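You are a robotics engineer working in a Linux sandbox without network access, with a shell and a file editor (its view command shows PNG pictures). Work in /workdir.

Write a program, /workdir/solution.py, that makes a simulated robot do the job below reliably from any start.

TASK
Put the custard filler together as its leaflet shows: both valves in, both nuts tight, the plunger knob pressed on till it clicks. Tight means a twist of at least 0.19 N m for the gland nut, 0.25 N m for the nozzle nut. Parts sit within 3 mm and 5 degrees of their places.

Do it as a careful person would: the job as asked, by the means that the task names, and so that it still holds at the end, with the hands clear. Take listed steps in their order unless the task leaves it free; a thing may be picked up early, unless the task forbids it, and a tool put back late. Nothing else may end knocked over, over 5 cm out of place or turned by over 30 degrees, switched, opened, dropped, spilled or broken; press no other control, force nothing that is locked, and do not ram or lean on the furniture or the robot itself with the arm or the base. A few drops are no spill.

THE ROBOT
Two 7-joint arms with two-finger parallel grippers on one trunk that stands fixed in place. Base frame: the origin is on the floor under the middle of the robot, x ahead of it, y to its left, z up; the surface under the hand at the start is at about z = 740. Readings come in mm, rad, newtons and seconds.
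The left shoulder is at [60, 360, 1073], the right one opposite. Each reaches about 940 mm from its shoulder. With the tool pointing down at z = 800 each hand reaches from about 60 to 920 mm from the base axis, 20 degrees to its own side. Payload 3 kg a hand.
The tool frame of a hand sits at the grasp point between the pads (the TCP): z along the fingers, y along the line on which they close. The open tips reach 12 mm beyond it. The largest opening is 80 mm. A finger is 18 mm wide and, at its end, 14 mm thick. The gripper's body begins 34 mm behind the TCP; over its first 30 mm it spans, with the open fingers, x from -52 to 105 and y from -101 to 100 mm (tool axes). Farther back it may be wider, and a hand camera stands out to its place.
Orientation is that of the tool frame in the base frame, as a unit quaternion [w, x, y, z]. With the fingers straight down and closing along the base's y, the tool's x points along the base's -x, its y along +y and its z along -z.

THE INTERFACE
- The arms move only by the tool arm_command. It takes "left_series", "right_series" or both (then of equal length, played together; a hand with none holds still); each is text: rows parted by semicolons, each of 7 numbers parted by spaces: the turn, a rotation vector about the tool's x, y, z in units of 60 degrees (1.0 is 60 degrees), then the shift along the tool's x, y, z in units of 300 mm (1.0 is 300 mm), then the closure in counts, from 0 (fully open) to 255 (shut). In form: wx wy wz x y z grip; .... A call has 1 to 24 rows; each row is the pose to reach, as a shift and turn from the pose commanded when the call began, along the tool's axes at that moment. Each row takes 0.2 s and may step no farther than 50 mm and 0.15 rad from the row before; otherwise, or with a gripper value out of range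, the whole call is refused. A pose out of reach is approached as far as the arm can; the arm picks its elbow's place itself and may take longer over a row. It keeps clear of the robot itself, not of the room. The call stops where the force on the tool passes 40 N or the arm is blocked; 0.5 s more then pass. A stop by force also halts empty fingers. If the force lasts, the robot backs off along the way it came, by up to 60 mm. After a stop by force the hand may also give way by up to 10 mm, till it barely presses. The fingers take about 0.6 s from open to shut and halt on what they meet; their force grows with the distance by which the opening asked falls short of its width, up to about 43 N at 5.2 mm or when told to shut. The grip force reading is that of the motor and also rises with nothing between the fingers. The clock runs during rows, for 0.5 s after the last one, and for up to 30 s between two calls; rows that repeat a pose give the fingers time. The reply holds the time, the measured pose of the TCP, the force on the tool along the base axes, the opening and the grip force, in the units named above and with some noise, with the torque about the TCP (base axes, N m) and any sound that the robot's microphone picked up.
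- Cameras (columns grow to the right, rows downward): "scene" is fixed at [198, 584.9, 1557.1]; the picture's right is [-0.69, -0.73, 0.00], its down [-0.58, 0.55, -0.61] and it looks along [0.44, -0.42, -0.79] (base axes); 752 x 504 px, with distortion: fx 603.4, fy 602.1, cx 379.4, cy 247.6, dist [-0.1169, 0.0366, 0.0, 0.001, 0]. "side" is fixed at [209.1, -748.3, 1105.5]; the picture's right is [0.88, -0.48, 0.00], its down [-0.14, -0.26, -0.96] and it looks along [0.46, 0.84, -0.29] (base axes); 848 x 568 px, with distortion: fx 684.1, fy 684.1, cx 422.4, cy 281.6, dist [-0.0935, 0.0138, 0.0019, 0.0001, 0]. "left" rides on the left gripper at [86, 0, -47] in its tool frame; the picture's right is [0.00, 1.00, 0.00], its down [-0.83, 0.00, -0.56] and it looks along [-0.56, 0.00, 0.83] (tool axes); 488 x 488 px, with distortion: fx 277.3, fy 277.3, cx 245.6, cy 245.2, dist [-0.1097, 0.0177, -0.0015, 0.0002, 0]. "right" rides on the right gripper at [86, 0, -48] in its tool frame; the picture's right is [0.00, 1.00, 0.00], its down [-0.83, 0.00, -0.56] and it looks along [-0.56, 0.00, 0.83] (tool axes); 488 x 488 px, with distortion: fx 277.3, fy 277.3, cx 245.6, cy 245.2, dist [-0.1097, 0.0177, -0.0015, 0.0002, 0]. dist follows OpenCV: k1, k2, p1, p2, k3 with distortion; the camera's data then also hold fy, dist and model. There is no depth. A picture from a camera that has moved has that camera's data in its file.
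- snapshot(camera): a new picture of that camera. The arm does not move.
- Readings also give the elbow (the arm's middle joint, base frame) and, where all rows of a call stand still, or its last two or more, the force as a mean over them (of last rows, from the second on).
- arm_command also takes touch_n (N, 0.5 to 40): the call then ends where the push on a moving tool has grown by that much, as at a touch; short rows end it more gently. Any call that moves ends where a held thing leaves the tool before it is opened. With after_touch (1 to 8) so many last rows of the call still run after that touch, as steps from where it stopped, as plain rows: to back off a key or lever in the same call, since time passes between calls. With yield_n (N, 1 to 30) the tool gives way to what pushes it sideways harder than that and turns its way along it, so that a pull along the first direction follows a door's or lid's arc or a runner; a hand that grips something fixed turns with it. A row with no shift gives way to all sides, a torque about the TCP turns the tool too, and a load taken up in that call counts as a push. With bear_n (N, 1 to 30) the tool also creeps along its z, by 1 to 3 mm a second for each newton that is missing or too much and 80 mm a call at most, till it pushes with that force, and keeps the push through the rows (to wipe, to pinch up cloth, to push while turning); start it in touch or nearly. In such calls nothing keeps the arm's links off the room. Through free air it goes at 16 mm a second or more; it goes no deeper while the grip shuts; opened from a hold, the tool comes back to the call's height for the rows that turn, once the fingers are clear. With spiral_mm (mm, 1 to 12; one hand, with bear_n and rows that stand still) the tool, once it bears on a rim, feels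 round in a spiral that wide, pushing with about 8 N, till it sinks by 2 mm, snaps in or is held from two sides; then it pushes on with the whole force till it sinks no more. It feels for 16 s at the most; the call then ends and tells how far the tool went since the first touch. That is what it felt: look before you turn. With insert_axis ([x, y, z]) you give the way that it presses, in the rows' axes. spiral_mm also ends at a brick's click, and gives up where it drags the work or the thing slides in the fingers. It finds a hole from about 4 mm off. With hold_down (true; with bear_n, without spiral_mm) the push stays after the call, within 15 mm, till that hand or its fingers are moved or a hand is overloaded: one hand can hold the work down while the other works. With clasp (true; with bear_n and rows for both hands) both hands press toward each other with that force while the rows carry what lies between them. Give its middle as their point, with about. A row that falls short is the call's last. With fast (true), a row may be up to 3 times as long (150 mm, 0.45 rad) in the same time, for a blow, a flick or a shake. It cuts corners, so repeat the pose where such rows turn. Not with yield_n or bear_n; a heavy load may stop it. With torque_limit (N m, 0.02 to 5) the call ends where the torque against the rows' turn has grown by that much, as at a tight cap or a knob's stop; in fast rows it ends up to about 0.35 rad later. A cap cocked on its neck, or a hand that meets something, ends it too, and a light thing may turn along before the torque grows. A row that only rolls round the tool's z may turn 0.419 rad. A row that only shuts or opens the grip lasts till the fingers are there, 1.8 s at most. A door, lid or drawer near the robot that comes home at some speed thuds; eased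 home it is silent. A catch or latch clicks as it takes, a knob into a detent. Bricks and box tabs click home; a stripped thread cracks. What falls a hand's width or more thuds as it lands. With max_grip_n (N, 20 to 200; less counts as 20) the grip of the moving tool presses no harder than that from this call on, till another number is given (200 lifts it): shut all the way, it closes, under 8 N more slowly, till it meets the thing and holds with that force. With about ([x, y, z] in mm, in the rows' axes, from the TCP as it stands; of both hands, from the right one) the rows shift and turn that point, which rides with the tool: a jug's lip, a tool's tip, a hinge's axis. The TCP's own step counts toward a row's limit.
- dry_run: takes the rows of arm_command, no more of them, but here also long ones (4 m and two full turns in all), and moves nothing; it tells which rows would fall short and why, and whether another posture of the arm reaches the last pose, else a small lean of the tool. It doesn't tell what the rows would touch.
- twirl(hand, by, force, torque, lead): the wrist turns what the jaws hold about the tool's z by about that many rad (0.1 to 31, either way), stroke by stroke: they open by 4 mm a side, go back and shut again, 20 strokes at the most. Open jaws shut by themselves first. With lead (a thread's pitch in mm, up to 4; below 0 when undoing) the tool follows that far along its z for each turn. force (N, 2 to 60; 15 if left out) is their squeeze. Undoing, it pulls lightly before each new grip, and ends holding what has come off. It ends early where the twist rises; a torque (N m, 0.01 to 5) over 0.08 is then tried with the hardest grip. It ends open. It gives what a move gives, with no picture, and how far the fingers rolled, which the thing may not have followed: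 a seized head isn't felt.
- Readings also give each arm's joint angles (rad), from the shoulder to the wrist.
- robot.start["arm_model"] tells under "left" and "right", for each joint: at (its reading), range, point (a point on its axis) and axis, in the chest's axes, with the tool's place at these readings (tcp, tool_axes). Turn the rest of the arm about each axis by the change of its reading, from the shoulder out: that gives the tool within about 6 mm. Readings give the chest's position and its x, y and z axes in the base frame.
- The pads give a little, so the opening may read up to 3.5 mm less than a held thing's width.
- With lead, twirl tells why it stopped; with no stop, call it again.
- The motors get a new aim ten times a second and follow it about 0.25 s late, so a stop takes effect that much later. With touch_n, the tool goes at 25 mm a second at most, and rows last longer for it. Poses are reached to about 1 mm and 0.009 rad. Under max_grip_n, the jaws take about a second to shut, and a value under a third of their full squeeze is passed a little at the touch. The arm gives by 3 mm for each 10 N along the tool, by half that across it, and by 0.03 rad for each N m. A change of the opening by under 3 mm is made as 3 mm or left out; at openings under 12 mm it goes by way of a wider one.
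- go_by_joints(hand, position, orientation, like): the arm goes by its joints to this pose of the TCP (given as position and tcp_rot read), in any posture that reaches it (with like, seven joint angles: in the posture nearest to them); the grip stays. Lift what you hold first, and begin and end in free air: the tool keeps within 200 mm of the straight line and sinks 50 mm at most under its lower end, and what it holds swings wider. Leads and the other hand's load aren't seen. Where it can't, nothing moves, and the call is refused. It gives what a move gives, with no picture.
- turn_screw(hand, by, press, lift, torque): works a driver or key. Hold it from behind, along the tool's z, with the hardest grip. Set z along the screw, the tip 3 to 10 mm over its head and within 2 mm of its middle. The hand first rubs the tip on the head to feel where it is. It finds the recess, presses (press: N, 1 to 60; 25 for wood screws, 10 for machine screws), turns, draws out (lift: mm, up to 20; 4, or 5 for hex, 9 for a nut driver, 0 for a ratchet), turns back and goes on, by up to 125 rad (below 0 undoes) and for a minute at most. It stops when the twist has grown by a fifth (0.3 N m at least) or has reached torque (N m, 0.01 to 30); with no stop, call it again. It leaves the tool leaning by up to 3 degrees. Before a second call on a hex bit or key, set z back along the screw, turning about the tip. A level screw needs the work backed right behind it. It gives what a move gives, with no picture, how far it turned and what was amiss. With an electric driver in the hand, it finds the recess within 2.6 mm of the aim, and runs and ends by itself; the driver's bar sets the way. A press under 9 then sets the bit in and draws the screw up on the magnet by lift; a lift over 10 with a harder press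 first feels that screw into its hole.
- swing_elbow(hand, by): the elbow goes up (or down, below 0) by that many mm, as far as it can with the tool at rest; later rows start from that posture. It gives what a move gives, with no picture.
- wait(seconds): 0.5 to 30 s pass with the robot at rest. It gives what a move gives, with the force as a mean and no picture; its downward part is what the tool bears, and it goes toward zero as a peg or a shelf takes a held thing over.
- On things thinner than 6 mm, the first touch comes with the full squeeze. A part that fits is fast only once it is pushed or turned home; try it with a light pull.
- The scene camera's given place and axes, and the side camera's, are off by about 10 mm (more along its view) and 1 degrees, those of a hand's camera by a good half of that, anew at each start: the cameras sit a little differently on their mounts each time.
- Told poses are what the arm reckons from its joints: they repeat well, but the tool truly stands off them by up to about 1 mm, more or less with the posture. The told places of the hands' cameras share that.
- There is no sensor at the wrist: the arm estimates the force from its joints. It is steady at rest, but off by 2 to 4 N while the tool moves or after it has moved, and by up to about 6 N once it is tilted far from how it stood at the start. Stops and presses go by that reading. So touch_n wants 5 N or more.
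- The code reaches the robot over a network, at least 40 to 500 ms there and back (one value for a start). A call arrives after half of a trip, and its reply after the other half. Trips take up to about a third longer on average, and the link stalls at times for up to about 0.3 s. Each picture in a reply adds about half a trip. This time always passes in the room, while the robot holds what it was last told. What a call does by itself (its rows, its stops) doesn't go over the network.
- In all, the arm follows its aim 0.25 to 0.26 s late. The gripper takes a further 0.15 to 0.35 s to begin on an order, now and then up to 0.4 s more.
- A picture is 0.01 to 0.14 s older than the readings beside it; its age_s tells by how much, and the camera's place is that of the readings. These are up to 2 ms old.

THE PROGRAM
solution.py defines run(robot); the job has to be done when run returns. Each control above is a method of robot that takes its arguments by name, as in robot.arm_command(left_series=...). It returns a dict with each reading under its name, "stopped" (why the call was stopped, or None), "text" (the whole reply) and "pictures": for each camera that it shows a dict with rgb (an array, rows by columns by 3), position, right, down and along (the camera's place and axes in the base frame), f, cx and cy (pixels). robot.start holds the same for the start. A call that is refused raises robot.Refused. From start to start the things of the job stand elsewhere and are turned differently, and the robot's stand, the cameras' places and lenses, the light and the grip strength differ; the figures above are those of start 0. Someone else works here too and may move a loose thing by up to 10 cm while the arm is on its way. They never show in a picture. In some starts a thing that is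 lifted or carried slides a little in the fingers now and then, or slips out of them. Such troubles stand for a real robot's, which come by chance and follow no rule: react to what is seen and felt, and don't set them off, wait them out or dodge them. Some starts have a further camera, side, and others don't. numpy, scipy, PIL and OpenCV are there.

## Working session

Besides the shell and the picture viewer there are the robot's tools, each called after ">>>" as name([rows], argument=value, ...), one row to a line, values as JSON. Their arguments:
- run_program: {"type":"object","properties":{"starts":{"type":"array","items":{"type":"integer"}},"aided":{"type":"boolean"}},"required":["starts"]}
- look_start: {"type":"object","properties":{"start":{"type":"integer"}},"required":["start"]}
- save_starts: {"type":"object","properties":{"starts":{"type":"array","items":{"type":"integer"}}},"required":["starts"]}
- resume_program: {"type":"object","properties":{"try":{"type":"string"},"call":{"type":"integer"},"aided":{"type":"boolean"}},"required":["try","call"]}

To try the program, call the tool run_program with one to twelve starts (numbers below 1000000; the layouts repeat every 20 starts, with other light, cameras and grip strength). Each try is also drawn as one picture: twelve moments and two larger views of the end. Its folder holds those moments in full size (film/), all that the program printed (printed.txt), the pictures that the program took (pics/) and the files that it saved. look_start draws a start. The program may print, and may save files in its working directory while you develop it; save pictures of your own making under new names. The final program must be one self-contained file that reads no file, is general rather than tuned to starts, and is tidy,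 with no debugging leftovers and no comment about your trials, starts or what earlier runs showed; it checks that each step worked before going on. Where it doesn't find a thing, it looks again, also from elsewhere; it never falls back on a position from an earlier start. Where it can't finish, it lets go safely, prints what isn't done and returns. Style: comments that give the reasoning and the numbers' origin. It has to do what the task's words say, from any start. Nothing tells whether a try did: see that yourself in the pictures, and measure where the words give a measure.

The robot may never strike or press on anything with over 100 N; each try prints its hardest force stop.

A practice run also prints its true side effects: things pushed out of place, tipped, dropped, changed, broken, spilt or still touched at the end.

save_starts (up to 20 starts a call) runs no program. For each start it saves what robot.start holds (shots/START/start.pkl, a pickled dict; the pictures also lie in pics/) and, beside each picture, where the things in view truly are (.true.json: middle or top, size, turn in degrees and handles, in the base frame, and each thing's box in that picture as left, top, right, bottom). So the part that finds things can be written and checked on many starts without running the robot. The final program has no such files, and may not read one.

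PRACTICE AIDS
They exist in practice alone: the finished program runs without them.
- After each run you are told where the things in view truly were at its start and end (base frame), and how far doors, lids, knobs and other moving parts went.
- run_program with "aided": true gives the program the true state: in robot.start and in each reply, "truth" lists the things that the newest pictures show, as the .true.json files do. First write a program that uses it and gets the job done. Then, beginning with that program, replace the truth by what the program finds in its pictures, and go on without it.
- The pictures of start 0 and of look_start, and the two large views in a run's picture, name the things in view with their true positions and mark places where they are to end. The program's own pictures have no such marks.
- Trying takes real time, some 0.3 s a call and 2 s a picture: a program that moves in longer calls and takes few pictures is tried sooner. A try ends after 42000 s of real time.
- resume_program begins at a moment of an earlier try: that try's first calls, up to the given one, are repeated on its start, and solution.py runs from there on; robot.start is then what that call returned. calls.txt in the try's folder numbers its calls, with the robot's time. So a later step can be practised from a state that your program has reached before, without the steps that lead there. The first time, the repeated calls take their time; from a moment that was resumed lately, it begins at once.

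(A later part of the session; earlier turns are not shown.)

```bash
cd /workdir && grep -n "def " src/*.py
```

```text
src/10_geometry.py:26:def unit(v):
src/10_geometry.py:31:def ramp(value, low, high):
src/10_geometry.py:35:def turn(rotvec):
src/10_geometry.py:39:def rotvec(matrix):
src/10_geometry.py:43:def pose(place=(0, 0, 0), axes=np.eye(3)):
src/10_geometry.py:49:def inverse(frame):
src/10_geometry.py:53:def carry(frame, points):
src/10_geometry.py:58:def within(frame, points):
src/10_geometry.py:63:def shifted(frame, by):
src/10_geometry.py:67:def spun(frame, centre, angle):
src/10_geometry.py:72:def tool_axes(heading, pitch=0.0, roll=0.0):
src/10_geometry.py:77:def tool_angles(frame):
src/10_geometry.py:81:def wrap(angle):
src/20_shapes.py:5:def box(x, y, z):
src/20_shapes.py:9:def box_blocks(bounds, points, eye):
src/20_shapes.py:24:    def __init__(self, *profile, at=(0, 0), core=(0, 0)):
src/20_shapes.py:50:    def ring(self, radius, height, spacing=2.0):
src/20_shapes.py:63:    def edges(self, eye):
src/20_shapes.py:86:    def blocks(self, points, eye):
src/20_shapes.py:110:    def __init__(self, name, *pieces):
src/20_shapes.py:122:    def blocks(self, points, eye):
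src/20_shapes.py:125:    def edges(self, eye):
src/20_shapes.py:132:def port(x, top):
src/30_vision.py:5:def hand_boxes(width, margin=0.0):
src/30_vision.py:18:def corners(boxes, count=2):
src/30_vision.py:24:def tints(image):
src/30_vision.py:33:    def __init__(self):
src/30_vision.py:37:    def learn_tint(self, views):
src/30_vision.py:46:    def __init__(self, camera, picture, tool, width):
src/30_vision.py:59:    def pose(self):
src/30_vision.py:63:    def eye(self):
src/30_vision.py:67:    def paints(self):
src/30_vision.py:88:    def paint(self, name, pixels):
src/30_vision.py:92:    def grain(self):
src/30_vision.py:100:    def soft_grain(self):
src/30_vision.py:104:    def clear(self):
src/30_vision.py:113:    def project(self, points):
src/30_vision.py:122:    def slopes(self, points):
src/30_vision.py:126:    def shows(self, points, others=()):
src/30_vision.py:140:    def share(self, thing, others=()):
src/30_vision.py:147:    def edges(self, thing, others=()):
src/30_vision.py:159:    def offsets(self, pixels, normals, reach):
src/30_vision.py:176:def sample(image, pixels, method=cv2.INTER_LINEAR):
src/30_vision.py:181:    def __init__(self, shape, frame, match=0.0):
src/30_vision.py:187:    def middle(self):
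src/30_vision.py:191:    def axis(self):
src/30_vision.py:195:    def tilt(self):
src/30_vision.py:203:def refine(thing, views, others=(), slack=FREE, reaches=(3, 2, 2), axes=np.eye(3), pivot=None, cameras=()):
src/35_search.py:10:def disc(radius):
src/35_search.py:14:def plan_map(views, paint, height):
src/35_search.py:26:def sweep(patches, span):
src/35_search.py:46:def peaks(match, apart, count):
src/35_search.py:55:def roundness(layer, size):
src/35_search.py:62:def standing(shape, cell, headings):
src/35_search.py:66:def likeness(thing, views, others=(), shifts=np.zeros((1, 3))):
src/35_search.py:75:        def moved(points, pixels):
src/35_search.py:111:def best_views(views, place, count, others=()):
src/35_search.py:118:def rests(shape, place, tilt):
src/35_search.py:127:def overlaps(thing, others):
src/35_search.py:141:def misfit(thing, others):
src/35_search.py:153:def search(shape, views, others, area, levels):
src/35_search.py:201:def find_base(views, others=(), cameras=()):
src/35_search.py:214:def find_leaflet(views, others):
src/35_search.py:229:def find_boards(views, others):
src/35_search.py:249:def find_table(views):
src/40_arm.py:17:    def __init__(self, model, chest, sign):
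src/40_arm.py:24:    def azimuth(self, places):
src/40_arm.py:28:    def forward(self, joints):
src/40_arm.py:39:    def solve(self, frames):
src/40_arm.py:62:    def balls(self, joints):
src/40_arm.py:71:    def __init__(self, rig, side):
src/40_arm.py:84:    def read(self, name):
src/40_arm.py:88:    def pose(self):
src/40_arm.py:92:    def width(self):
src/40_arm.py:96:    def push(self):
src/40_arm.py:100:    def look(self):
src/40_arm.py:104:    def series(self, frames):
src/40_arm.py:110:    def order(self, control, goal, **arguments):
src/40_arm.py:121:    def play(self, frames, **options):
src/40_arm.py:130:    def postures(self):
src/40_arm.py:135:    def twist(self):
src/40_arm.py:139:    def untwist(self, goal):
src/40_arm.py:146:    def lift_elbow(self):
src/40_arm.py:153:    def line(self, start, goal, step, swing=None):
src/40_arm.py:163:    def swing(self, goal):
src/40_arm.py:168:    def reaches(self, frames):
src/40_arm.py:171:    def drawn_in(self, frame, reach):
src/40_arm.py:177:    def course(self, start, goal):
src/40_arm.py:188:    def sweep(self, path):
src/40_arm.py:199:    def creep(self, goal, step=4.0):
src/40_arm.py:212:    def bear(self, floor, force, until=lambda: False, drag=None):
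src/40_arm.py:233:    def settle(self, goal):
src/40_arm.py:240:    def rise(self, by, step=8.0):
src/40_arm.py:243:    def set_opening(self, opening):
src/40_arm.py:250:    def boxes(self):
src/40_arm.py:262:    def __init__(self, robot):
src/40_arm.py:266:    def command(self, control, **arguments):
src/50_scene.py:12:def box_gaps(frames, boxes, points):
src/50_scene.py:25:    def __init__(self, views, cameras):
src/50_scene.py:39:    def things(self, *without):
src/50_scene.py:42:    def ground(self, points, margin=0.0):
src/50_scene.py:48:    def obstacles(self, place, reach, *without):
src/50_scene.py:53:    def gaps(self, frames, boxes, obstacles):
src/50_scene.py:64:    def strain(self, arm, frames, *without):
src/50_scene.py:77:    def passable(self, arm, path):
src/50_scene.py:87:    def find(self, shape, views, levels, area=1):
src/50_scene.py:103:    def move(self, thing, frame):
src/50_scene.py:110:    def supposing(self, thing, frame):
src/50_scene.py:115:    def free_spots(self, near, count=5):
src/55_plan.py:18:def spins(step=15):
src/55_plan.py:22:def grip_pose(height, lean, across=0.0):
src/55_plan.py:29:def grasps(shape, zone, lean, fine=1):
src/55_plan.py:45:def levelled(frame):
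src/55_plan.py:52:def tightness(gaps):
src/55_plan.py:60:    def __init__(self, scene, arm, part, frame, drops=(0,)):
src/55_plan.py:66:    def strains(self, tools):
src/55_plan.py:79:    def open_above(self, frame, boxes):
src/55_plan.py:84:    def best(self, tool, opening, strains):
src/55_plan.py:99:def plan_transfer(scene, arms, part, target, drops=(0,)):
src/55_plan.py:128:def plan_strokes(scene, arms, nut, seat):
src/60_job.py:40:def lookout(place, distance, heading, pitch):
src/60_job.py:46:def believable(thing, views=6):
src/60_job.py:51:def apart(one, other, at=(0, 0, 0)):
src/60_job.py:57:    def __init__(self, robot):
src/60_job.py:66:    def note(self, *words):  # dev
src/60_job.py:69:    def seat(self, step, height):
src/60_job.py:74:    def travel(self, arm, goal, descend=True):
src/60_job.py:85:    def park(self, arm):
src/60_job.py:99:    def cross(self, arm, goal, descend=True):
src/60_job.py:116:    def survey(self):
src/60_job.py:126:    def look_round(self, place, distance, arms=None):
src/60_job.py:151:    def take_stock(self):
src/60_job.py:173:    def hunt(self, shape, views, levels):
src/60_job.py:185:    def find_again(self, thing, step=None):
src/60_job.py:212:    def seated(self, part, step, views):
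src/60_job.py:230:    def at_home(self, thing, step):
src/60_job.py:234:    def follow(self, thing, *views):
src/60_job.py:255:    def follow_load(self, arm, view):
src/60_job.py:282:    def inspect(self, steps):
src/60_job.py:298:    def pick(self, part, plan):
src/60_job.py:324:    def aim(self, arm, target, drops=(0,)):
src/60_job.py:330:    def let_go(self, arm):
src/60_job.py:335:    def insert(self, arm, step, target, drop):
src/60_job.py:343:        def tool(lift):
src/60_job.py:369:    def set_down(self, arm):
src/60_job.py:378:        def tool(lift):
src/60_job.py:390:    def press(self, part, step):
src/60_job.py:395:        def clicked():
src/60_job.py:429:    def screw(self, nut, step):
src/60_job.py:442:        def tool(angle, sink=0.0):
src/60_job.py:484:    def route(self, part, step):
src/60_job.py:501:    def in_reach(self, part):
src/60_job.py:504:    def plan(self, part, step):
src/60_job.py:523:    def resting_places(self, part, tilts=None):
src/60_job.py:533:    def advance(self, part, step):
src/60_job.py:567:    def assemble(self):
src/60_job.py:596:    def withdraw(self):
src/60_job.py:607:def run(robot):
```

```bash
cd /workdir && cat src/60_job.py
```

```text
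# ---------------------------------------------------------------- the job

INLET, BARREL, OUTLET = -82.0, 0.0, 82.0  # along the base
THREAD_LEAD = 2.0  # each nut sinks by 6 mm in three turns

# The leaflet's steps. A part goes in at a port. Heights are those of its foot above the table, and
# follow from the shapes: rest is where it stops under its push (N), and home where it ends after its
# finish. Where the fingers have no room, it may be let go from one of the drops above its rest.
Step = collections.namedtuple("Step", "shape port rest home push drops finish", defaults=((0,), None))
STEPS = (
    Step(VALVE, INLET, 48.3, 48.3, 20, (0, 3, 6, 9), "press"),
    Step(VALVE, OUTLET, 48.3, 48.3, 20, (0, 3, 6, 9), "press"),
    Step(NOZZLE, OUTLET, 63.6, 63.6, 10),
    Step(NOZZLE_NUT, OUTLET, 66.5, 60.5, 8, (0, 3, 6, 9), "screw"),
    Step(PLUNGER, BARREL, 48.3, 48.3, 12, (0, 4, 8)),
    Step(GLAND_NUT, BARREL, 107.4, 101.5, 8, (0, 3), "screw"),
    Step(COLLAR, BARREL, 118.5, 118.5, 8, (0, 3, 6)),
    Step(KNOB, BARREL, 134.7, 133.7, 10, (0,), "press"),
    Step(HOPPER, INLET, 49.7, 49.7, 18),
    Step(LID, INLET, 174.5, 174.5, 16))
# How far above its rest the hand may stop with a part that is in its port, rather than on the rim.
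# A valve may stick on its way in, and a thread may draw its nut a few mm out of the fingers.
PROUD = collections.defaultdict(lambda: 3.0, {VALVE: 18, KNOB: 5, NOZZLE_NUT: 5, GLAND_NUT: 5})
# Where to try next, along and across the pads, after landing on a rim. The ports leave about 1.5 mm of play.
ASIDES = np.array([(0, 0), (2.2, 0), (-2.2, 0), (0, 1.8), (0, -1.8), (4, 0), (-4, 0)])
TIPPING = {LID: (68,), KNOB: (100,)}  # let go at these tilts, they tip over toward upright
TWIST = 0.42  # N m; the larger twist asked for is 0.25, and the reading is off by up to 0.15

# Camera places (x, y to the arm's side), headings (to that side) and pitches that cover the table.
SURVEY = ((560, 500, -90, -25), (720, 400, -150, -25), (600, 280, -90, -25), (690, 90, -130, -25),
          (480, 100, -40, -20), (480, 330, 0, -10))
SURVEY_HEIGHT = 1100.0  # the fingertips then pass over the leaflet, the tallest thing
CAMERA_PLACE, CAMERA_LOOK = np.array([86, 0, -47.0]), unit([-0.563, 0, 0.826])  # in the tool frame
LAID_OUT, FALLEN = (0, 10), (0, 10, 21, 48)  # parts rest on table or board; fallen ones also on the base
MOST_MOVES, MOST_REPEATS = 60, 9  # for one step, and of one kind of trouble in it


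def lookout(place, distance, heading, pitch):
    """The tool pose at which the camera looks at a place from a distance."""
    axes = tool_axes(heading, pitch)
    return pose(place - axes @ (CAMERA_PLACE + distance * CAMERA_LOOK), axes)


def believable(thing, views=6):
    """Whether a match is good enough. Bright steel mirrors the table and never matches as well as paint."""
    return thing.match > (0.45 if thing.shape in (NOZZLE, PLUNGER) else 0.55) * views / (views + 0.3)


def apart(one, other, at=(0, 0, 0)):
    """The distance between two poses at a point of theirs, and the angle between their z axes."""
    return np.linalg.norm(carry(one, at) - carry(other, at)), math.acos(min(1, one[:3, 2] @ other[:3, 2]))


class Job:
    def __init__(self, robot):
        self.rig, self.scene = Rig(robot), None
        self.arms = self.rig.arms
        self.done = {}  # the part that each finished step has used
        self.set_aside = []
        self.vantages = []  # where the cameras have looked round from in this step
        self.rest = None  # where the part in hand is to be put down, if not in its seat
        self.turned = collections.defaultdict(float)  # how far each nut has been screwed on

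    def note(self, *words):  # dev
        pass  # dev
    # dev
    def seat(self, step, height):
        return self.scene.base.pose @ pose((step.port, 0, height))

    # ---- getting about

    def travel(self, arm, goal, descend=True):
        """Go up, across at the lowest height that is safe, and down to the goal (or stay up there)."""
        for other in self.arms:
            if other is not arm and not other.parked:
                self.park(other)
        if arm.jammed or arm.twist > 1.1 and not arm.load:
            self.park(arm)
        arm.parked, arm.errand = False, goal
        self.cross(arm, goal, descend)
        arm.lift_elbow()

    def park(self, arm):
        """Take a hand away to its side, where the arm also has room to regain its plain posture."""
        goal = pose((470, 540 * arm.sign, 1070), tool_axes(0))
        if arm.jammed:  # it has to go all the way by its joints, and may sink by 50 mm meanwhile
            goal = shifted(goal, UP * 50)
            arm.rise(goal[2, 3] - arm.pose[2, 3], 20)
            if arm.pose[2, 3] > goal[2, 3] - 60:
                arm.untwist(goal)
            arm.jammed = False
        self.cross(arm, goal)
        if arm.twist > 0.4:
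            arm.untwist(goal)
        arm.parked = True

    def cross(self, arm, goal, descend=True):
        start = arm.aim = arm.pose
        for height in np.arange(max(start[2, 3], goal[2, 3]), 1160, 10):
            first, last = (arm.drawn_in(shifted(end, UP * (height - end[2, 3])), np.inf) for end in (start, goal))
            across = arm.course(first, last)
            if self.scene is None or self.scene.passable(arm, np.array([first, *across])):
                break
        else:
            raise Trouble("there is no clear way")
        if apart(start, first)[0] > 1:
            arm.sweep(arm.line(start, first, 20))
        arm.sweep(across)
        if descend and apart(last, goal)[0] > 1:
            arm.sweep(arm.line(last, goal, 20))

    # ---- looking

    def survey(self):
        views = []
        for arm in self.arms:
            for x, y, heading, pitch in SURVEY:
                place = np.array([x, y * arm.sign, SURVEY_HEIGHT])
                with contextlib.suppress(Trouble):
                    self.travel(arm, lookout(place, 0, heading * arm.sign * DEG, pitch * DEG))
                views.append(arm.look())
        return views

    def look_round(self, place, distance, arms=None):
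        """About three views of a place, from well apart and from above all that may stand there.

        Slanted views show heights best, and a second look tells most when it is taken from elsewhere.
        """
        frames = np.array([lookout(place, distance + back, heading * DEG, pitch * DEG) for back in (0, 50)
                           for heading in range(0, 360, 15) for pitch in (18, 3, -12, -25)])
        (headings, pitches, _), heights, views = tool_angles(frames).T, frames[:, 2, 3] - TABLE, []
        eyes = frames[:, :3, 3] + frames[:, :3, :3] @ CAMERA_PLACE
        stale = np.sqrt(sum(ramp(np.linalg.norm(eyes - eye, axis=1), 90, 0) for eye in self.vantages) / 2)
        drawbacks = np.where(heights > 195, heights / 100 + 2.3 * np.abs(pitches - 3 * DEG) + stale, np.inf)
        for arm in arms or sorted(self.arms, key=lambda arm: arm.parked - arm.sign * place[1] / 150):
            gaps = self.scene.gaps(frames, arm.boxes(), self.scene.obstacles(place, np.inf))
            costs = self.scene.strain(arm, frames) + np.where(gaps > 25, drawbacks, np.inf)
            while len(views) < 3 and np.isfinite(costs.min()):
                frame, between = frames[costs.argmin()], np.abs(wrap(headings - headings[costs.argmin()]))
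                costs += np.where(between < 25 * DEG, np.inf, 3 * ramp(between, 110 * DEG, 25 * DEG))
                with contextlib.suppress(Trouble):
                    self.travel(arm, frame)
                    views.append(arm.look())
            if len(views) > 1:
                break
        self.vantages += [view.eye for view in views]
        return views

    def take_stock(self):
        """Find everything. The base, seen from all round, also tells how the cameras sit."""
        cameras = [arm.camera for arm in self.arms]
        for _ in range(3):
            views = self.survey()
            for camera in cameras:
                camera.mount = np.eye(4)
                camera.learn_tint(views)
            self.scene = Scene(views, cameras)
            for arm in reversed(self.arms):
                views += self.look_round(self.scene.base.middle, 235, [arm])
            self.scene = Scene(views, cameras)
            if believable(self.scene.base):
                break
        else:
            raise Trouble("the filler's base was not found")
        # Plain colours first: once known, they no longer pass for the harder, grey parts.
        for shape in (LID, KNOB, NOZZLE_NUT, COLLAR, VALVE, VALVE, HOPPER, GLAND_NUT, PLUNGER, NOZZLE):
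            part = self.hunt(shape, views, LAID_OUT)
            part.lost = not believable(part)
            self.scene.parts.append(part)

    def hunt(self, shape, views, levels):
        """Search the whole table for a part. A doubtful find gets a closer look, which adds to the views."""
        visited = []
        while True:
            part = self.scene.find(shape, views, levels)
            self.note("hunt", shape.name, part.middle, round(part.match, 2)) if part.match < SURE or visited else 0  # dev
            seen = any(np.linalg.norm(part.middle - place) < 60 for place in visited)
            if seen or len(visited) == 4 or not 0 < part.match < SURE:
                return part
            visited.append(part.middle)
            views += self.look_round(part.middle, 250)

    def find_again(self, thing, step=None):
        """Look for a thing round its last place, then all over the table; with a step, also in its seat."""
        scene, place = self.scene, np.r_[thing.middle[:2], TABLE + 20]
        thing.lost = True
        if thing in scene.mounted:
            scene.mounted.remove(thing)
        by_seat = step and np.linalg.norm((place - self.seat(step, 0)[:3, 3])[:2]) < 100
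        views = self.look_round(place, 270)
        for everywhere in (False, True):
            if everywhere:
                views += self.survey() + self.look_round(scene.base.middle, 235)
            found = step and (by_seat or everywhere) and self.seated(thing, step, views)
            if found and (step.finish or self.at_home(found, step)):
                scene.mounted.append(thing)
            elif thing is scene.base:
                found = find_base(views, scene.things(*scene.mounted))
            elif everywhere:
                found = self.hunt(thing.shape, views, FALLEN)
            else:
                found = scene.find(thing.shape, views, FALLEN, np.linalg.norm((PLAN - place)[..., :2], axis=2) < 200)
            self.note("guess", found.middle, round(found.match, 2))  # dev
            if believable(found, min(len(views), 6)):
                thing.lost, thing.confirmed = False, np.linalg.norm(found.middle - thing.middle) < 3
                scene.move(thing, found.pose)
                return
        raise Trouble(f"the {thing.shape.name} is nowhere to be seen")

    def seated(self, part, step, views):
        """The part as the pictures show it, if it is so far in its port that it can be brought home."""
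        shape, others, seat = part.shape, self.scene.things(part), self.seat(step, step.home)
        views = best_views(views, carry(seat, UP * (shape.height + 16)), 4, others)
        lifts, guesses = np.outer(np.arange(30), UP), []
        # A valve's short rim lets it stick askew in its bore; the other parts are held straight.
        tilts, slack = (np.arange(-9, 10, 3) * DEG, 0.05) if shape is VALVE else ([0], 0.01)
        for x, y in itertools.product(tilts, repeat=2):
            frame = seat @ pose(shape.thickest, turn((x, y, 0))) @ pose(-shape.thickest)
            match = likeness(Thing(shape, frame), views, others, lifts) - 0.004 * lifts[:, 2]
            guesses.append((match.max(), shifted(frame, lifts[match.argmax()])))
        found = Thing(shape, max(guesses, key=lambda guess: guess[0])[1], match=1.0)
        refine(found, views, others, (0.3, 0.3, 1, slack, slack, 0.01), pivot=shape.thickest)
        off = within(seat, found.middle) - shape.middle
        near = np.linalg.norm(off[:2]) < 4 and off[2] < step.rest - step.home + PROUD[shape] + 1.5
        self.note("seated", shape.name, off, "tilt %.1f match %.2f" % (found.tilt / DEG, likeness(found, views, others)[0]), "axis", found.axis * 57.3, err(found), [v.shot for v in views])  # dev
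        return found if near and likeness(found, views, others)[0] > 0.25 else None

    def at_home(self, thing, step):
        """The task allows 3 mm and 5 degrees; a fit may be off by 2 degrees."""
        return apart(thing.pose, self.seat(step, step.home), thing.shape.middle)[0] < 3 and thing.tilt < 3 * DEG

    def follow(self, thing, *views):
        """Fit a resting thing afresh in new pictures; it is lost if they do not bear it out."""
        others = self.scene.things(thing)
        share = sum(view.share(thing, others) for view in views)
        if share < 0.25:
            return
        shifts = np.array(list(itertools.product(*[np.arange(-21, 22, 1.5)] * 2, [0])))
        match = likeness(thing, views, others, shifts) - 0.005 * np.linalg.norm(shifts, axis=1)
        shift, slack = shifts[match.argmax()], (3, 3, 0.05, 0.0005, 0.0005, 0.05)
        if thing is not self.scene.base:  # a small thing's distance shows poorly, so that is kept
            sight = unit(thing.middle - views[0].eye)
            shift, slack = shift - sight * (shift @ sight), (0.15, 0.15, 0.15, 0.001, 0.001, 0.003)
        found = Thing(thing.shape, shifted(thing.pose, shift))
        refine(found, views, others, slack, (4, 3, 2, 2))
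        # Bare wood gives a likeness of 0; glare can bring a true one down to 0.3.
        if np.linalg.norm(shift) < 5 and likeness(found, views, others)[0] > 0.24 * share / (share + 0.3):
            self.scene.move(thing, found.pose)
        elif not thing.confirmed:
            thing.lost = True
            raise Trouble(f"the {thing.shape.name} is not where it was")

    def follow_load(self, arm, view):
        """Fit the pose of the part in the fingers, which may have slid or turned between the pads."""
        part, others, axes = arm.load, self.scene.things(arm.load), arm.pose[:3, :3]
        pivot = UP * within(arm.held, PAD_MIDDLE)[2]
        sight = unit(part.middle - view.eye)
        across = [axes[:, 1], np.cross(axes[:, 1], sight)]
        shifts = np.array(list(itertools.product(np.arange(-2, 2.1, 0.5), repeat=2))) @ across
        match = likeness(part, [view], others, shifts) - 0.01 * np.linalg.norm(shifts, axis=1)
        steady = Thing(part.shape, shifted(part.pose, shifts[match.argmax()]))
        refine(steady, [view], others, (0.2, 0.1, 0.1, 0.002, 0.004, 0.002), (3, 2, 2), axes, pivot)
        guesses = []
        shifts = np.array(list(itertools.product(range(-6, 7, 2), [0], range(-6, 15, 2)))) @ axes.T
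        for tilt in np.arange(-20, 21, 5) * DEG:
            guess = Thing(part.shape, arm.pose @ pose(PAD_MIDDLE, turn((0, tilt, 0))) @ pose(-PAD_MIDDLE) @ arm.held)
< truncated lines 269-322 >
...m.load, arm.load_width, arm.misses = part, arm.width, 0

    def aim(self, arm, target, drops=(0,)):
        """The best pose for the load at a target, given how it sits in the fingers, and the drop."""
        site, tool = Site(self.scene, arm, arm.load, target, drops), inverse(arm.held)
        _, frame, drop = site.best(tool, arm.load_width + RELEASE_PLAY + 1, site.strains([tool])[0])
        return None if frame is None else (frame @ arm.held, drop)

    def let_go(self, arm):
        part = arm.load
        arm.set_opening(arm.load_width + RELEASE_PLAY + 1)
        arm.rise(max(55, part.pose[2, 3] + part.shape.height + 30 - arm.pose[2, 3]))

    def insert(self, arm, step, target, drop):
        """Line the load up over its port, lower it until it rests, and let go."""
        scene, part = self.scene, arm.load
        target = inverse(scene.base.pose) @ target
        entry = scene.obstacles(self.seat(step, 0)[:3, 3], 31, part)[:, 2].max() - TABLE - step.rest
        along = unit(np.cross(UP, (scene.base.pose @ target @ inverse(arm.held))[:3, 1]))
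        aside = ASIDES[arm.misses] @ [along, np.cross(UP, along)]

        def tool(lift):
            return shifted(scene.base.pose @ target @ inverse(arm.held), aside + UP * lift)

        self.travel(arm, tool(entry + 35), descend=False)
        planned = tool(0)
        for lift in (entry + 12, entry + 4):
            view = arm.look()
            self.follow(scene.base, view)
            self.follow_load(arm, view)
            shift, tilt = apart(tool(0), planned)
            if shift > 4 or tilt > 4 * DEG:
                raise Trouble(f"the {part.shape.name} is not held as planned")
            if arm.creep(tool(lift), 4.0):
                arm.misses += 1
                raise Trouble(f"the {part.shape.name} touched something above its place")
        arm.settle(tool(entry + 4))
        short = arm.bear(tool(drop or -3)[2, 3], step.push) - tool(0)[2, 3]
        self.note("short", round(short - drop, 1), "drop", drop, "aside", arm.misses)  # dev
        if short > max(PROUD[part.shape], drop + 2.5):
            arm.misses += 1
            arm.rise(tool(entry + 12)[2, 3] - arm.aim[2, 3], 4)
            raise Trouble(f"the {part.shape.name} does not go in")
        self.let_go(arm)
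        part.pose = self.seat(step, step.rest)
        scene.mounted.append(part)

    def set_down(self, arm):
        """Put the load down on the table: where it was planned to rest, or else wherever it can."""
        part, planned, self.rest = arm.load, [self.rest] * (self.rest is not None), None
        rests = [*planned, *self.resting_places(part), *self.resting_places(part, (part.tilt / DEG,))]
        aims = (self.aim(arm, rest, drops) for drops in ((0,), (3, 6, 10), (20, 40)) for rest in rests)
        target, drop = next(filter(None, aims), (None, None))
        if target is None:
            raise Trouble(f"there is nowhere to put the {part.shape.name}")

        def tool(lift):
            return shifted(target, UP * (drop + lift)) @ inverse(arm.held)

        self.travel(arm, tool(40), descend=False)
        self.follow_load(arm, arm.look())
        if arm.creep(tool(6), 4.0):
            raise Trouble(f"the {part.shape.name} touched something above the table")
        arm.settle(tool(6))
        arm.bear(tool(0 if drop else -2)[2, 3], 5)
        self.let_go(arm)
        part.lost = True

    def press(self, part, step):
        """Push a part home with the shut fingertips, and draw its top upright if it was seen askew.

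        The knob is home once it has clicked.
        """
        def clicked():
            return part.shape is KNOB and any("snap" in sound or "click" in sound for sound in self.rig.sounds)

        tools = []
        for lean in LEANS[np.abs(LEANS) < 35 * DEG]:
            axes = tool_axes(0, lean)
            tools.append(pose(UP * part.shape.height - axes @ (9 * np.sign(lean), 0, 12.1), axes))
        options = []
        for arm in self.arms:
            site = Site(self.scene, arm, part, self.seat(step, step.home))
            for rank, (tool, strains) in enumerate(zip(tools, site.strains(tools))):
                cost, frame, _ = site.best(tool, 0, strains)
                options.append((cost + 0.3 * rank + arm.parked, arm, frame))
        _, arm, frame = min(options, key=lambda option: option[0])
        if frame is None:
            raise Trouble(f"the {part.shape.name} is out of reach")
        askew = part.axis * (1, 1, 0) * (part.shape.height - part.shape.thickest[2])
        askew = unit(askew) * min(np.linalg.norm(askew), 3.5)  # the bore leaves no room for more
        frame = inverse(self.scene.base.pose) @ shifted(frame, askew)
        self.travel(arm, shifted(self.scene.base.pose @ frame, UP * 45), descend=False)
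        self.follow(self.scene.base, arm.look())
        arm.set_opening(0)
        frame = self.scene.base.pose @ frame
        if not arm.creep(shifted(frame, UP * 8), 4.0):
            arm.settle(shifted(frame, UP * 8))
        force = 36 if part.shape is KNOB else 30  # push fits take up to about 25 N; a call stops at 40 N
        short = arm.bear(frame[2, 3] - 4, force, clicked, -askew) - frame[2, 3]
        self.note("pressed", round(short, 1), self.rig.sounds)  # dev
        arm.rise(60)
        if abs(short) > 3 or part.shape is KNOB and not clicked():
            part.lost = True
            raise Trouble(f"the {part.shape.name} has not gone home")
        return True

    def screw(self, nut, step):
        """Turn a nut down in strokes, by a turn at the most. Returns whether it is tight.

        It is once the twist has stopped the hand, and stops it again at once after a new grip.
        Well before the thread's end, it takes more stops in a row to rule out a wrong reading.
        """
        plan = plan_strokes(self.scene, self.arms, nut, self.seat(step, step.home))
        if plan is None:
            raise Trouble(f"there is no room to turn the {nut.shape.name}")
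        arm, way, first, span = plan
        opening, pause = way.width + RELEASE_PLAY, self.turned[nut] + 2 * math.pi
        thread = (step.rest - step.home) / THREAD_LEAD * 2 * math.pi

        def tool(angle, sink=0.0):
            left = max(0, thread - self.turned[nut] - angle) * THREAD_LEAD / (2 * math.pi)
            return self.seat(step, step.home + left - sink) @ pose(axes=turn(UP * (first - angle))) @ way.pose

        self.travel(arm, shifted(tool(0), UP * 60), descend=False)
        arm.set_opening(opening)
        self.follow(self.scene.base, arm.look())
        if arm.creep(tool(0)):
            nut.lost = True
            raise Trouble("the hand touched something on its way down")
        stops, tight = 0, False
        while not tight and (stops or self.turned[nut] < pause):
            arm.settle(tool(0))
            arm.set_opening(0)
            before, width = arm.pose, arm.width
            if abs(width - way.width) > 3:
                nut.lost = True
                arm.set_opening(opening)
                raise Trouble(f"the fingers did not get hold of the {nut.shape.name}")
            # Slowly near the thread's end: the stop comes late, and the base turns along till then.
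            angles = [0.0]
            while angles[-1] < span:
                near = self.turned[nut] + angles[-1] > thread - 0.4
                angles.append(min(span, angles[-1] + (0.035 if near else 0.12)))
            stop = arm.play([tool(angle, 0.5) for angle in (*angles[1:], span)], torque_limit=TWIST)
            angle = -rotvec(arm.pose[:3, :3] @ before[:3, :3].T)[2]
            self.note("stroke", round((self.turned[nut] + angle) / DEG), round(angle / DEG), "stop" if stop else "", width, arm.read("contact_force"), arm.read("torque")[2])  # dev
            arm.set_opening(opening)
            self.turned[nut] += angle
            stops = (stops + 1 if angle < 15 * DEG else 1) if stop else 0
            tight = stops >= (2 if self.turned[nut] > thread - 0.5 else 4)
            if not tight:
                back = np.linspace(angle, 0, math.ceil(abs(angle) / 0.11) + 1)[1:]
                arm.play([spun(tool(0), self.seat(step, 0)[:3, 3], -k) for k in (*back, 0)])
        arm.rise(70)
        nut.pose = tool(0) @ inverse(way.pose)
        if not tight and self.turned[nut] > thread + 3 * math.pi:
            raise Trouble(f"the {nut.shape.name} does not get tight")
        return tight

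    # ---- planning the moves

    def route(self, part, step):
        """A grasp that takes a part to its seat, or else to a place on the table from which one does."""
        seat = self.seat(step, step.rest)
        plan = plan_transfer(self.scene, self.arms, part, seat, step.drops)
        if plan:
            return plan, None
        first_move = None  # a part on its head may need more: the one that leaves it most upright
        for rest in self.resting_places(part) if self.in_reach(part) else ():
            plan = plan_transfer(self.scene, self.arms, part, rest)
            gain = part.tilt - math.acos(rest[2, 2]) > 30 * DEG or np.linalg.norm(rest[:3, 3] - part.middle) > 90
            if plan and gain and not first_move:
                first_move = plan, rest
            with self.scene.supposing(part, rest):
                if plan and plan_transfer(self.scene, self.arms, part, seat, step.drops):
                    return plan, rest
        return first_move

    def in_reach(self, part):
        return plan_transfer(self.scene, self.arms, part, part.pose) is not None

    def plan(self, part, step):
        """Which part to take next, how, and where to rest it: the step's own, or one in its way."""
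        scene = self.scene
        route = self.route(part, step)
        if route:
            return part, *route
        loose = [other for other in scene.things(part, *scene.mounted) if other in scene.parts]
        for other in sorted(loose, key=lambda other: np.linalg.norm(other.middle - part.middle) - other.shape.height):
            with scene.supposing(other, shifted(other.pose, -UP * 500)):
                if not self.in_reach(part):
                    continue
            for rest in self.resting_places(other, (0,)):
                plan = plan_transfer(scene, self.arms, other, rest)
                with scene.supposing(other, rest):
                    if plan and self.route(part, step):
                        return other, plan, rest
        part.lost = True
        raise Trouble(f"no grasp takes the {part.shape.name} to its place")

    def resting_places(self, part, tilts=None):
        spots = self.scene.free_spots(np.array([580, 0.3 * part.middle[1]]))
        for tilt, spot in itertools.product(tilts or (0, *TIPPING.get(part.shape, ()), LYING[part.shape]), spots):
            for heading in (90, -90, 45, -45, 0) if tilt else (0,):
                axes = turn(UP * heading * DEG) @ turn([0, tilt * DEG, 0])
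                middle = (axes @ part.shape.middle) * (1, 1, 0)
                yield pose(spot - middle - UP * (part.shape.hull @ axes[2]).min(), axes)

    # ---- the steps

    def advance(self, part, step):
        """Do the next thing that a step needs. Returns whether the step is done."""
        scene, arm = self.scene, next((arm for arm in self.arms if arm.load), None)
        if scene.base.lost:
            if arm:  # the hands have to be free for looking
                self.set_down(arm)
            self.find_again(scene.base)
        elif arm:
            wanted = arm.load is part and self.rest is None and arm.misses < len(ASIDES)
            aim = wanted and self.aim(arm, self.seat(step, step.rest), step.drops)
            if aim:
                self.insert(arm, step, *aim)
            else:
                self.set_down(arm)
        elif part.lost:
            self.find_again(part, step)
        elif part not in scene.mounted:
            while self.set_aside:
                self.find_again(self.set_aside.pop())
            taken, plan, self.rest = self.plan(part, step)
            self.set_aside += [taken] * (taken is not part)
            self.pick(taken, plan)
        elif not step.finish or getattr(self, step.finish)(part, step):
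            part.pose = self.seat(step, step.home)
            amiss = self.inspect({step: part})
            if not amiss:
                return True
            if step.finish and amiss[step]:
                part.pose = amiss[step].pose
            else:
                part.lost = True
            raise Trouble(f"the {part.shape.name} does not sit in its place")
        return False

    def assemble(self):
        self.take_stock()
        for step in STEPS:
            # Of the two valves, each port takes the one on its own side.
            side = self.seat(step, 0)[1, 3] - self.scene.base.pose[1, 3]
            part = max((p for p in self.scene.parts if p.shape is step.shape and p not in self.scene.mounted),
                       key=lambda p: side * p.middle[1])
            troubles, self.vantages = collections.Counter(), []
            for arm in self.arms:
                arm.setbacks.clear()
            for _ in range(MOST_MOVES):
                try:
                    if self.advance(part, step):
                        break
                except (Trouble, self.rig.robot.Refused) as trouble:
                    troubles[str(trouble)] += 1
                    if troubles[str(trouble)] > MOST_REPEATS:
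                        raise
                    for arm in self.arms:  # a trouble that keeps coming is next met with the hand turned otherwise
                        arm.setbacks += [arm.errand] * (troubles[str(trouble)] > 2 and not arm.parked)
                    print(f"Trying again: {trouble}.")
            else:
                raise Trouble(f"the {step.shape.name} could not be fitted")
            self.done[step] = part
        # Valves, plunger and the hopper's rim are covered by now; they were seen at home after their steps.
        in_sight = {step: part for step, part in self.done.items() if step.shape not in (VALVE, PLUNGER, HOPPER)}
        for step in self.inspect(in_sight):
            del self.done[step]

    def withdraw(self):
        """Put down what a hand still holds, and take both hands away."""
        for arm in sorted(self.arms, key=lambda arm: arm.parked):
            for _ in range(3):
                with contextlib.suppress(Trouble, self.rig.robot.Refused):
                    if arm.load:
                        self.set_down(arm)
                    if not arm.parked:
                        self.park(arm)


def run(robot):
    job = Job(robot)
    try:
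        job.assemble()
    except Exception as trouble:  # whatever has gone wrong, the hands still have to let go and get clear
        print(f"Giving up: {trouble}.")
    job.withdraw()
    left = [step.shape.name for step in STEPS if step not in job.done]
    print(f"Not done: {', '.join(left)}." if left else "The custard filler is put together.")
```

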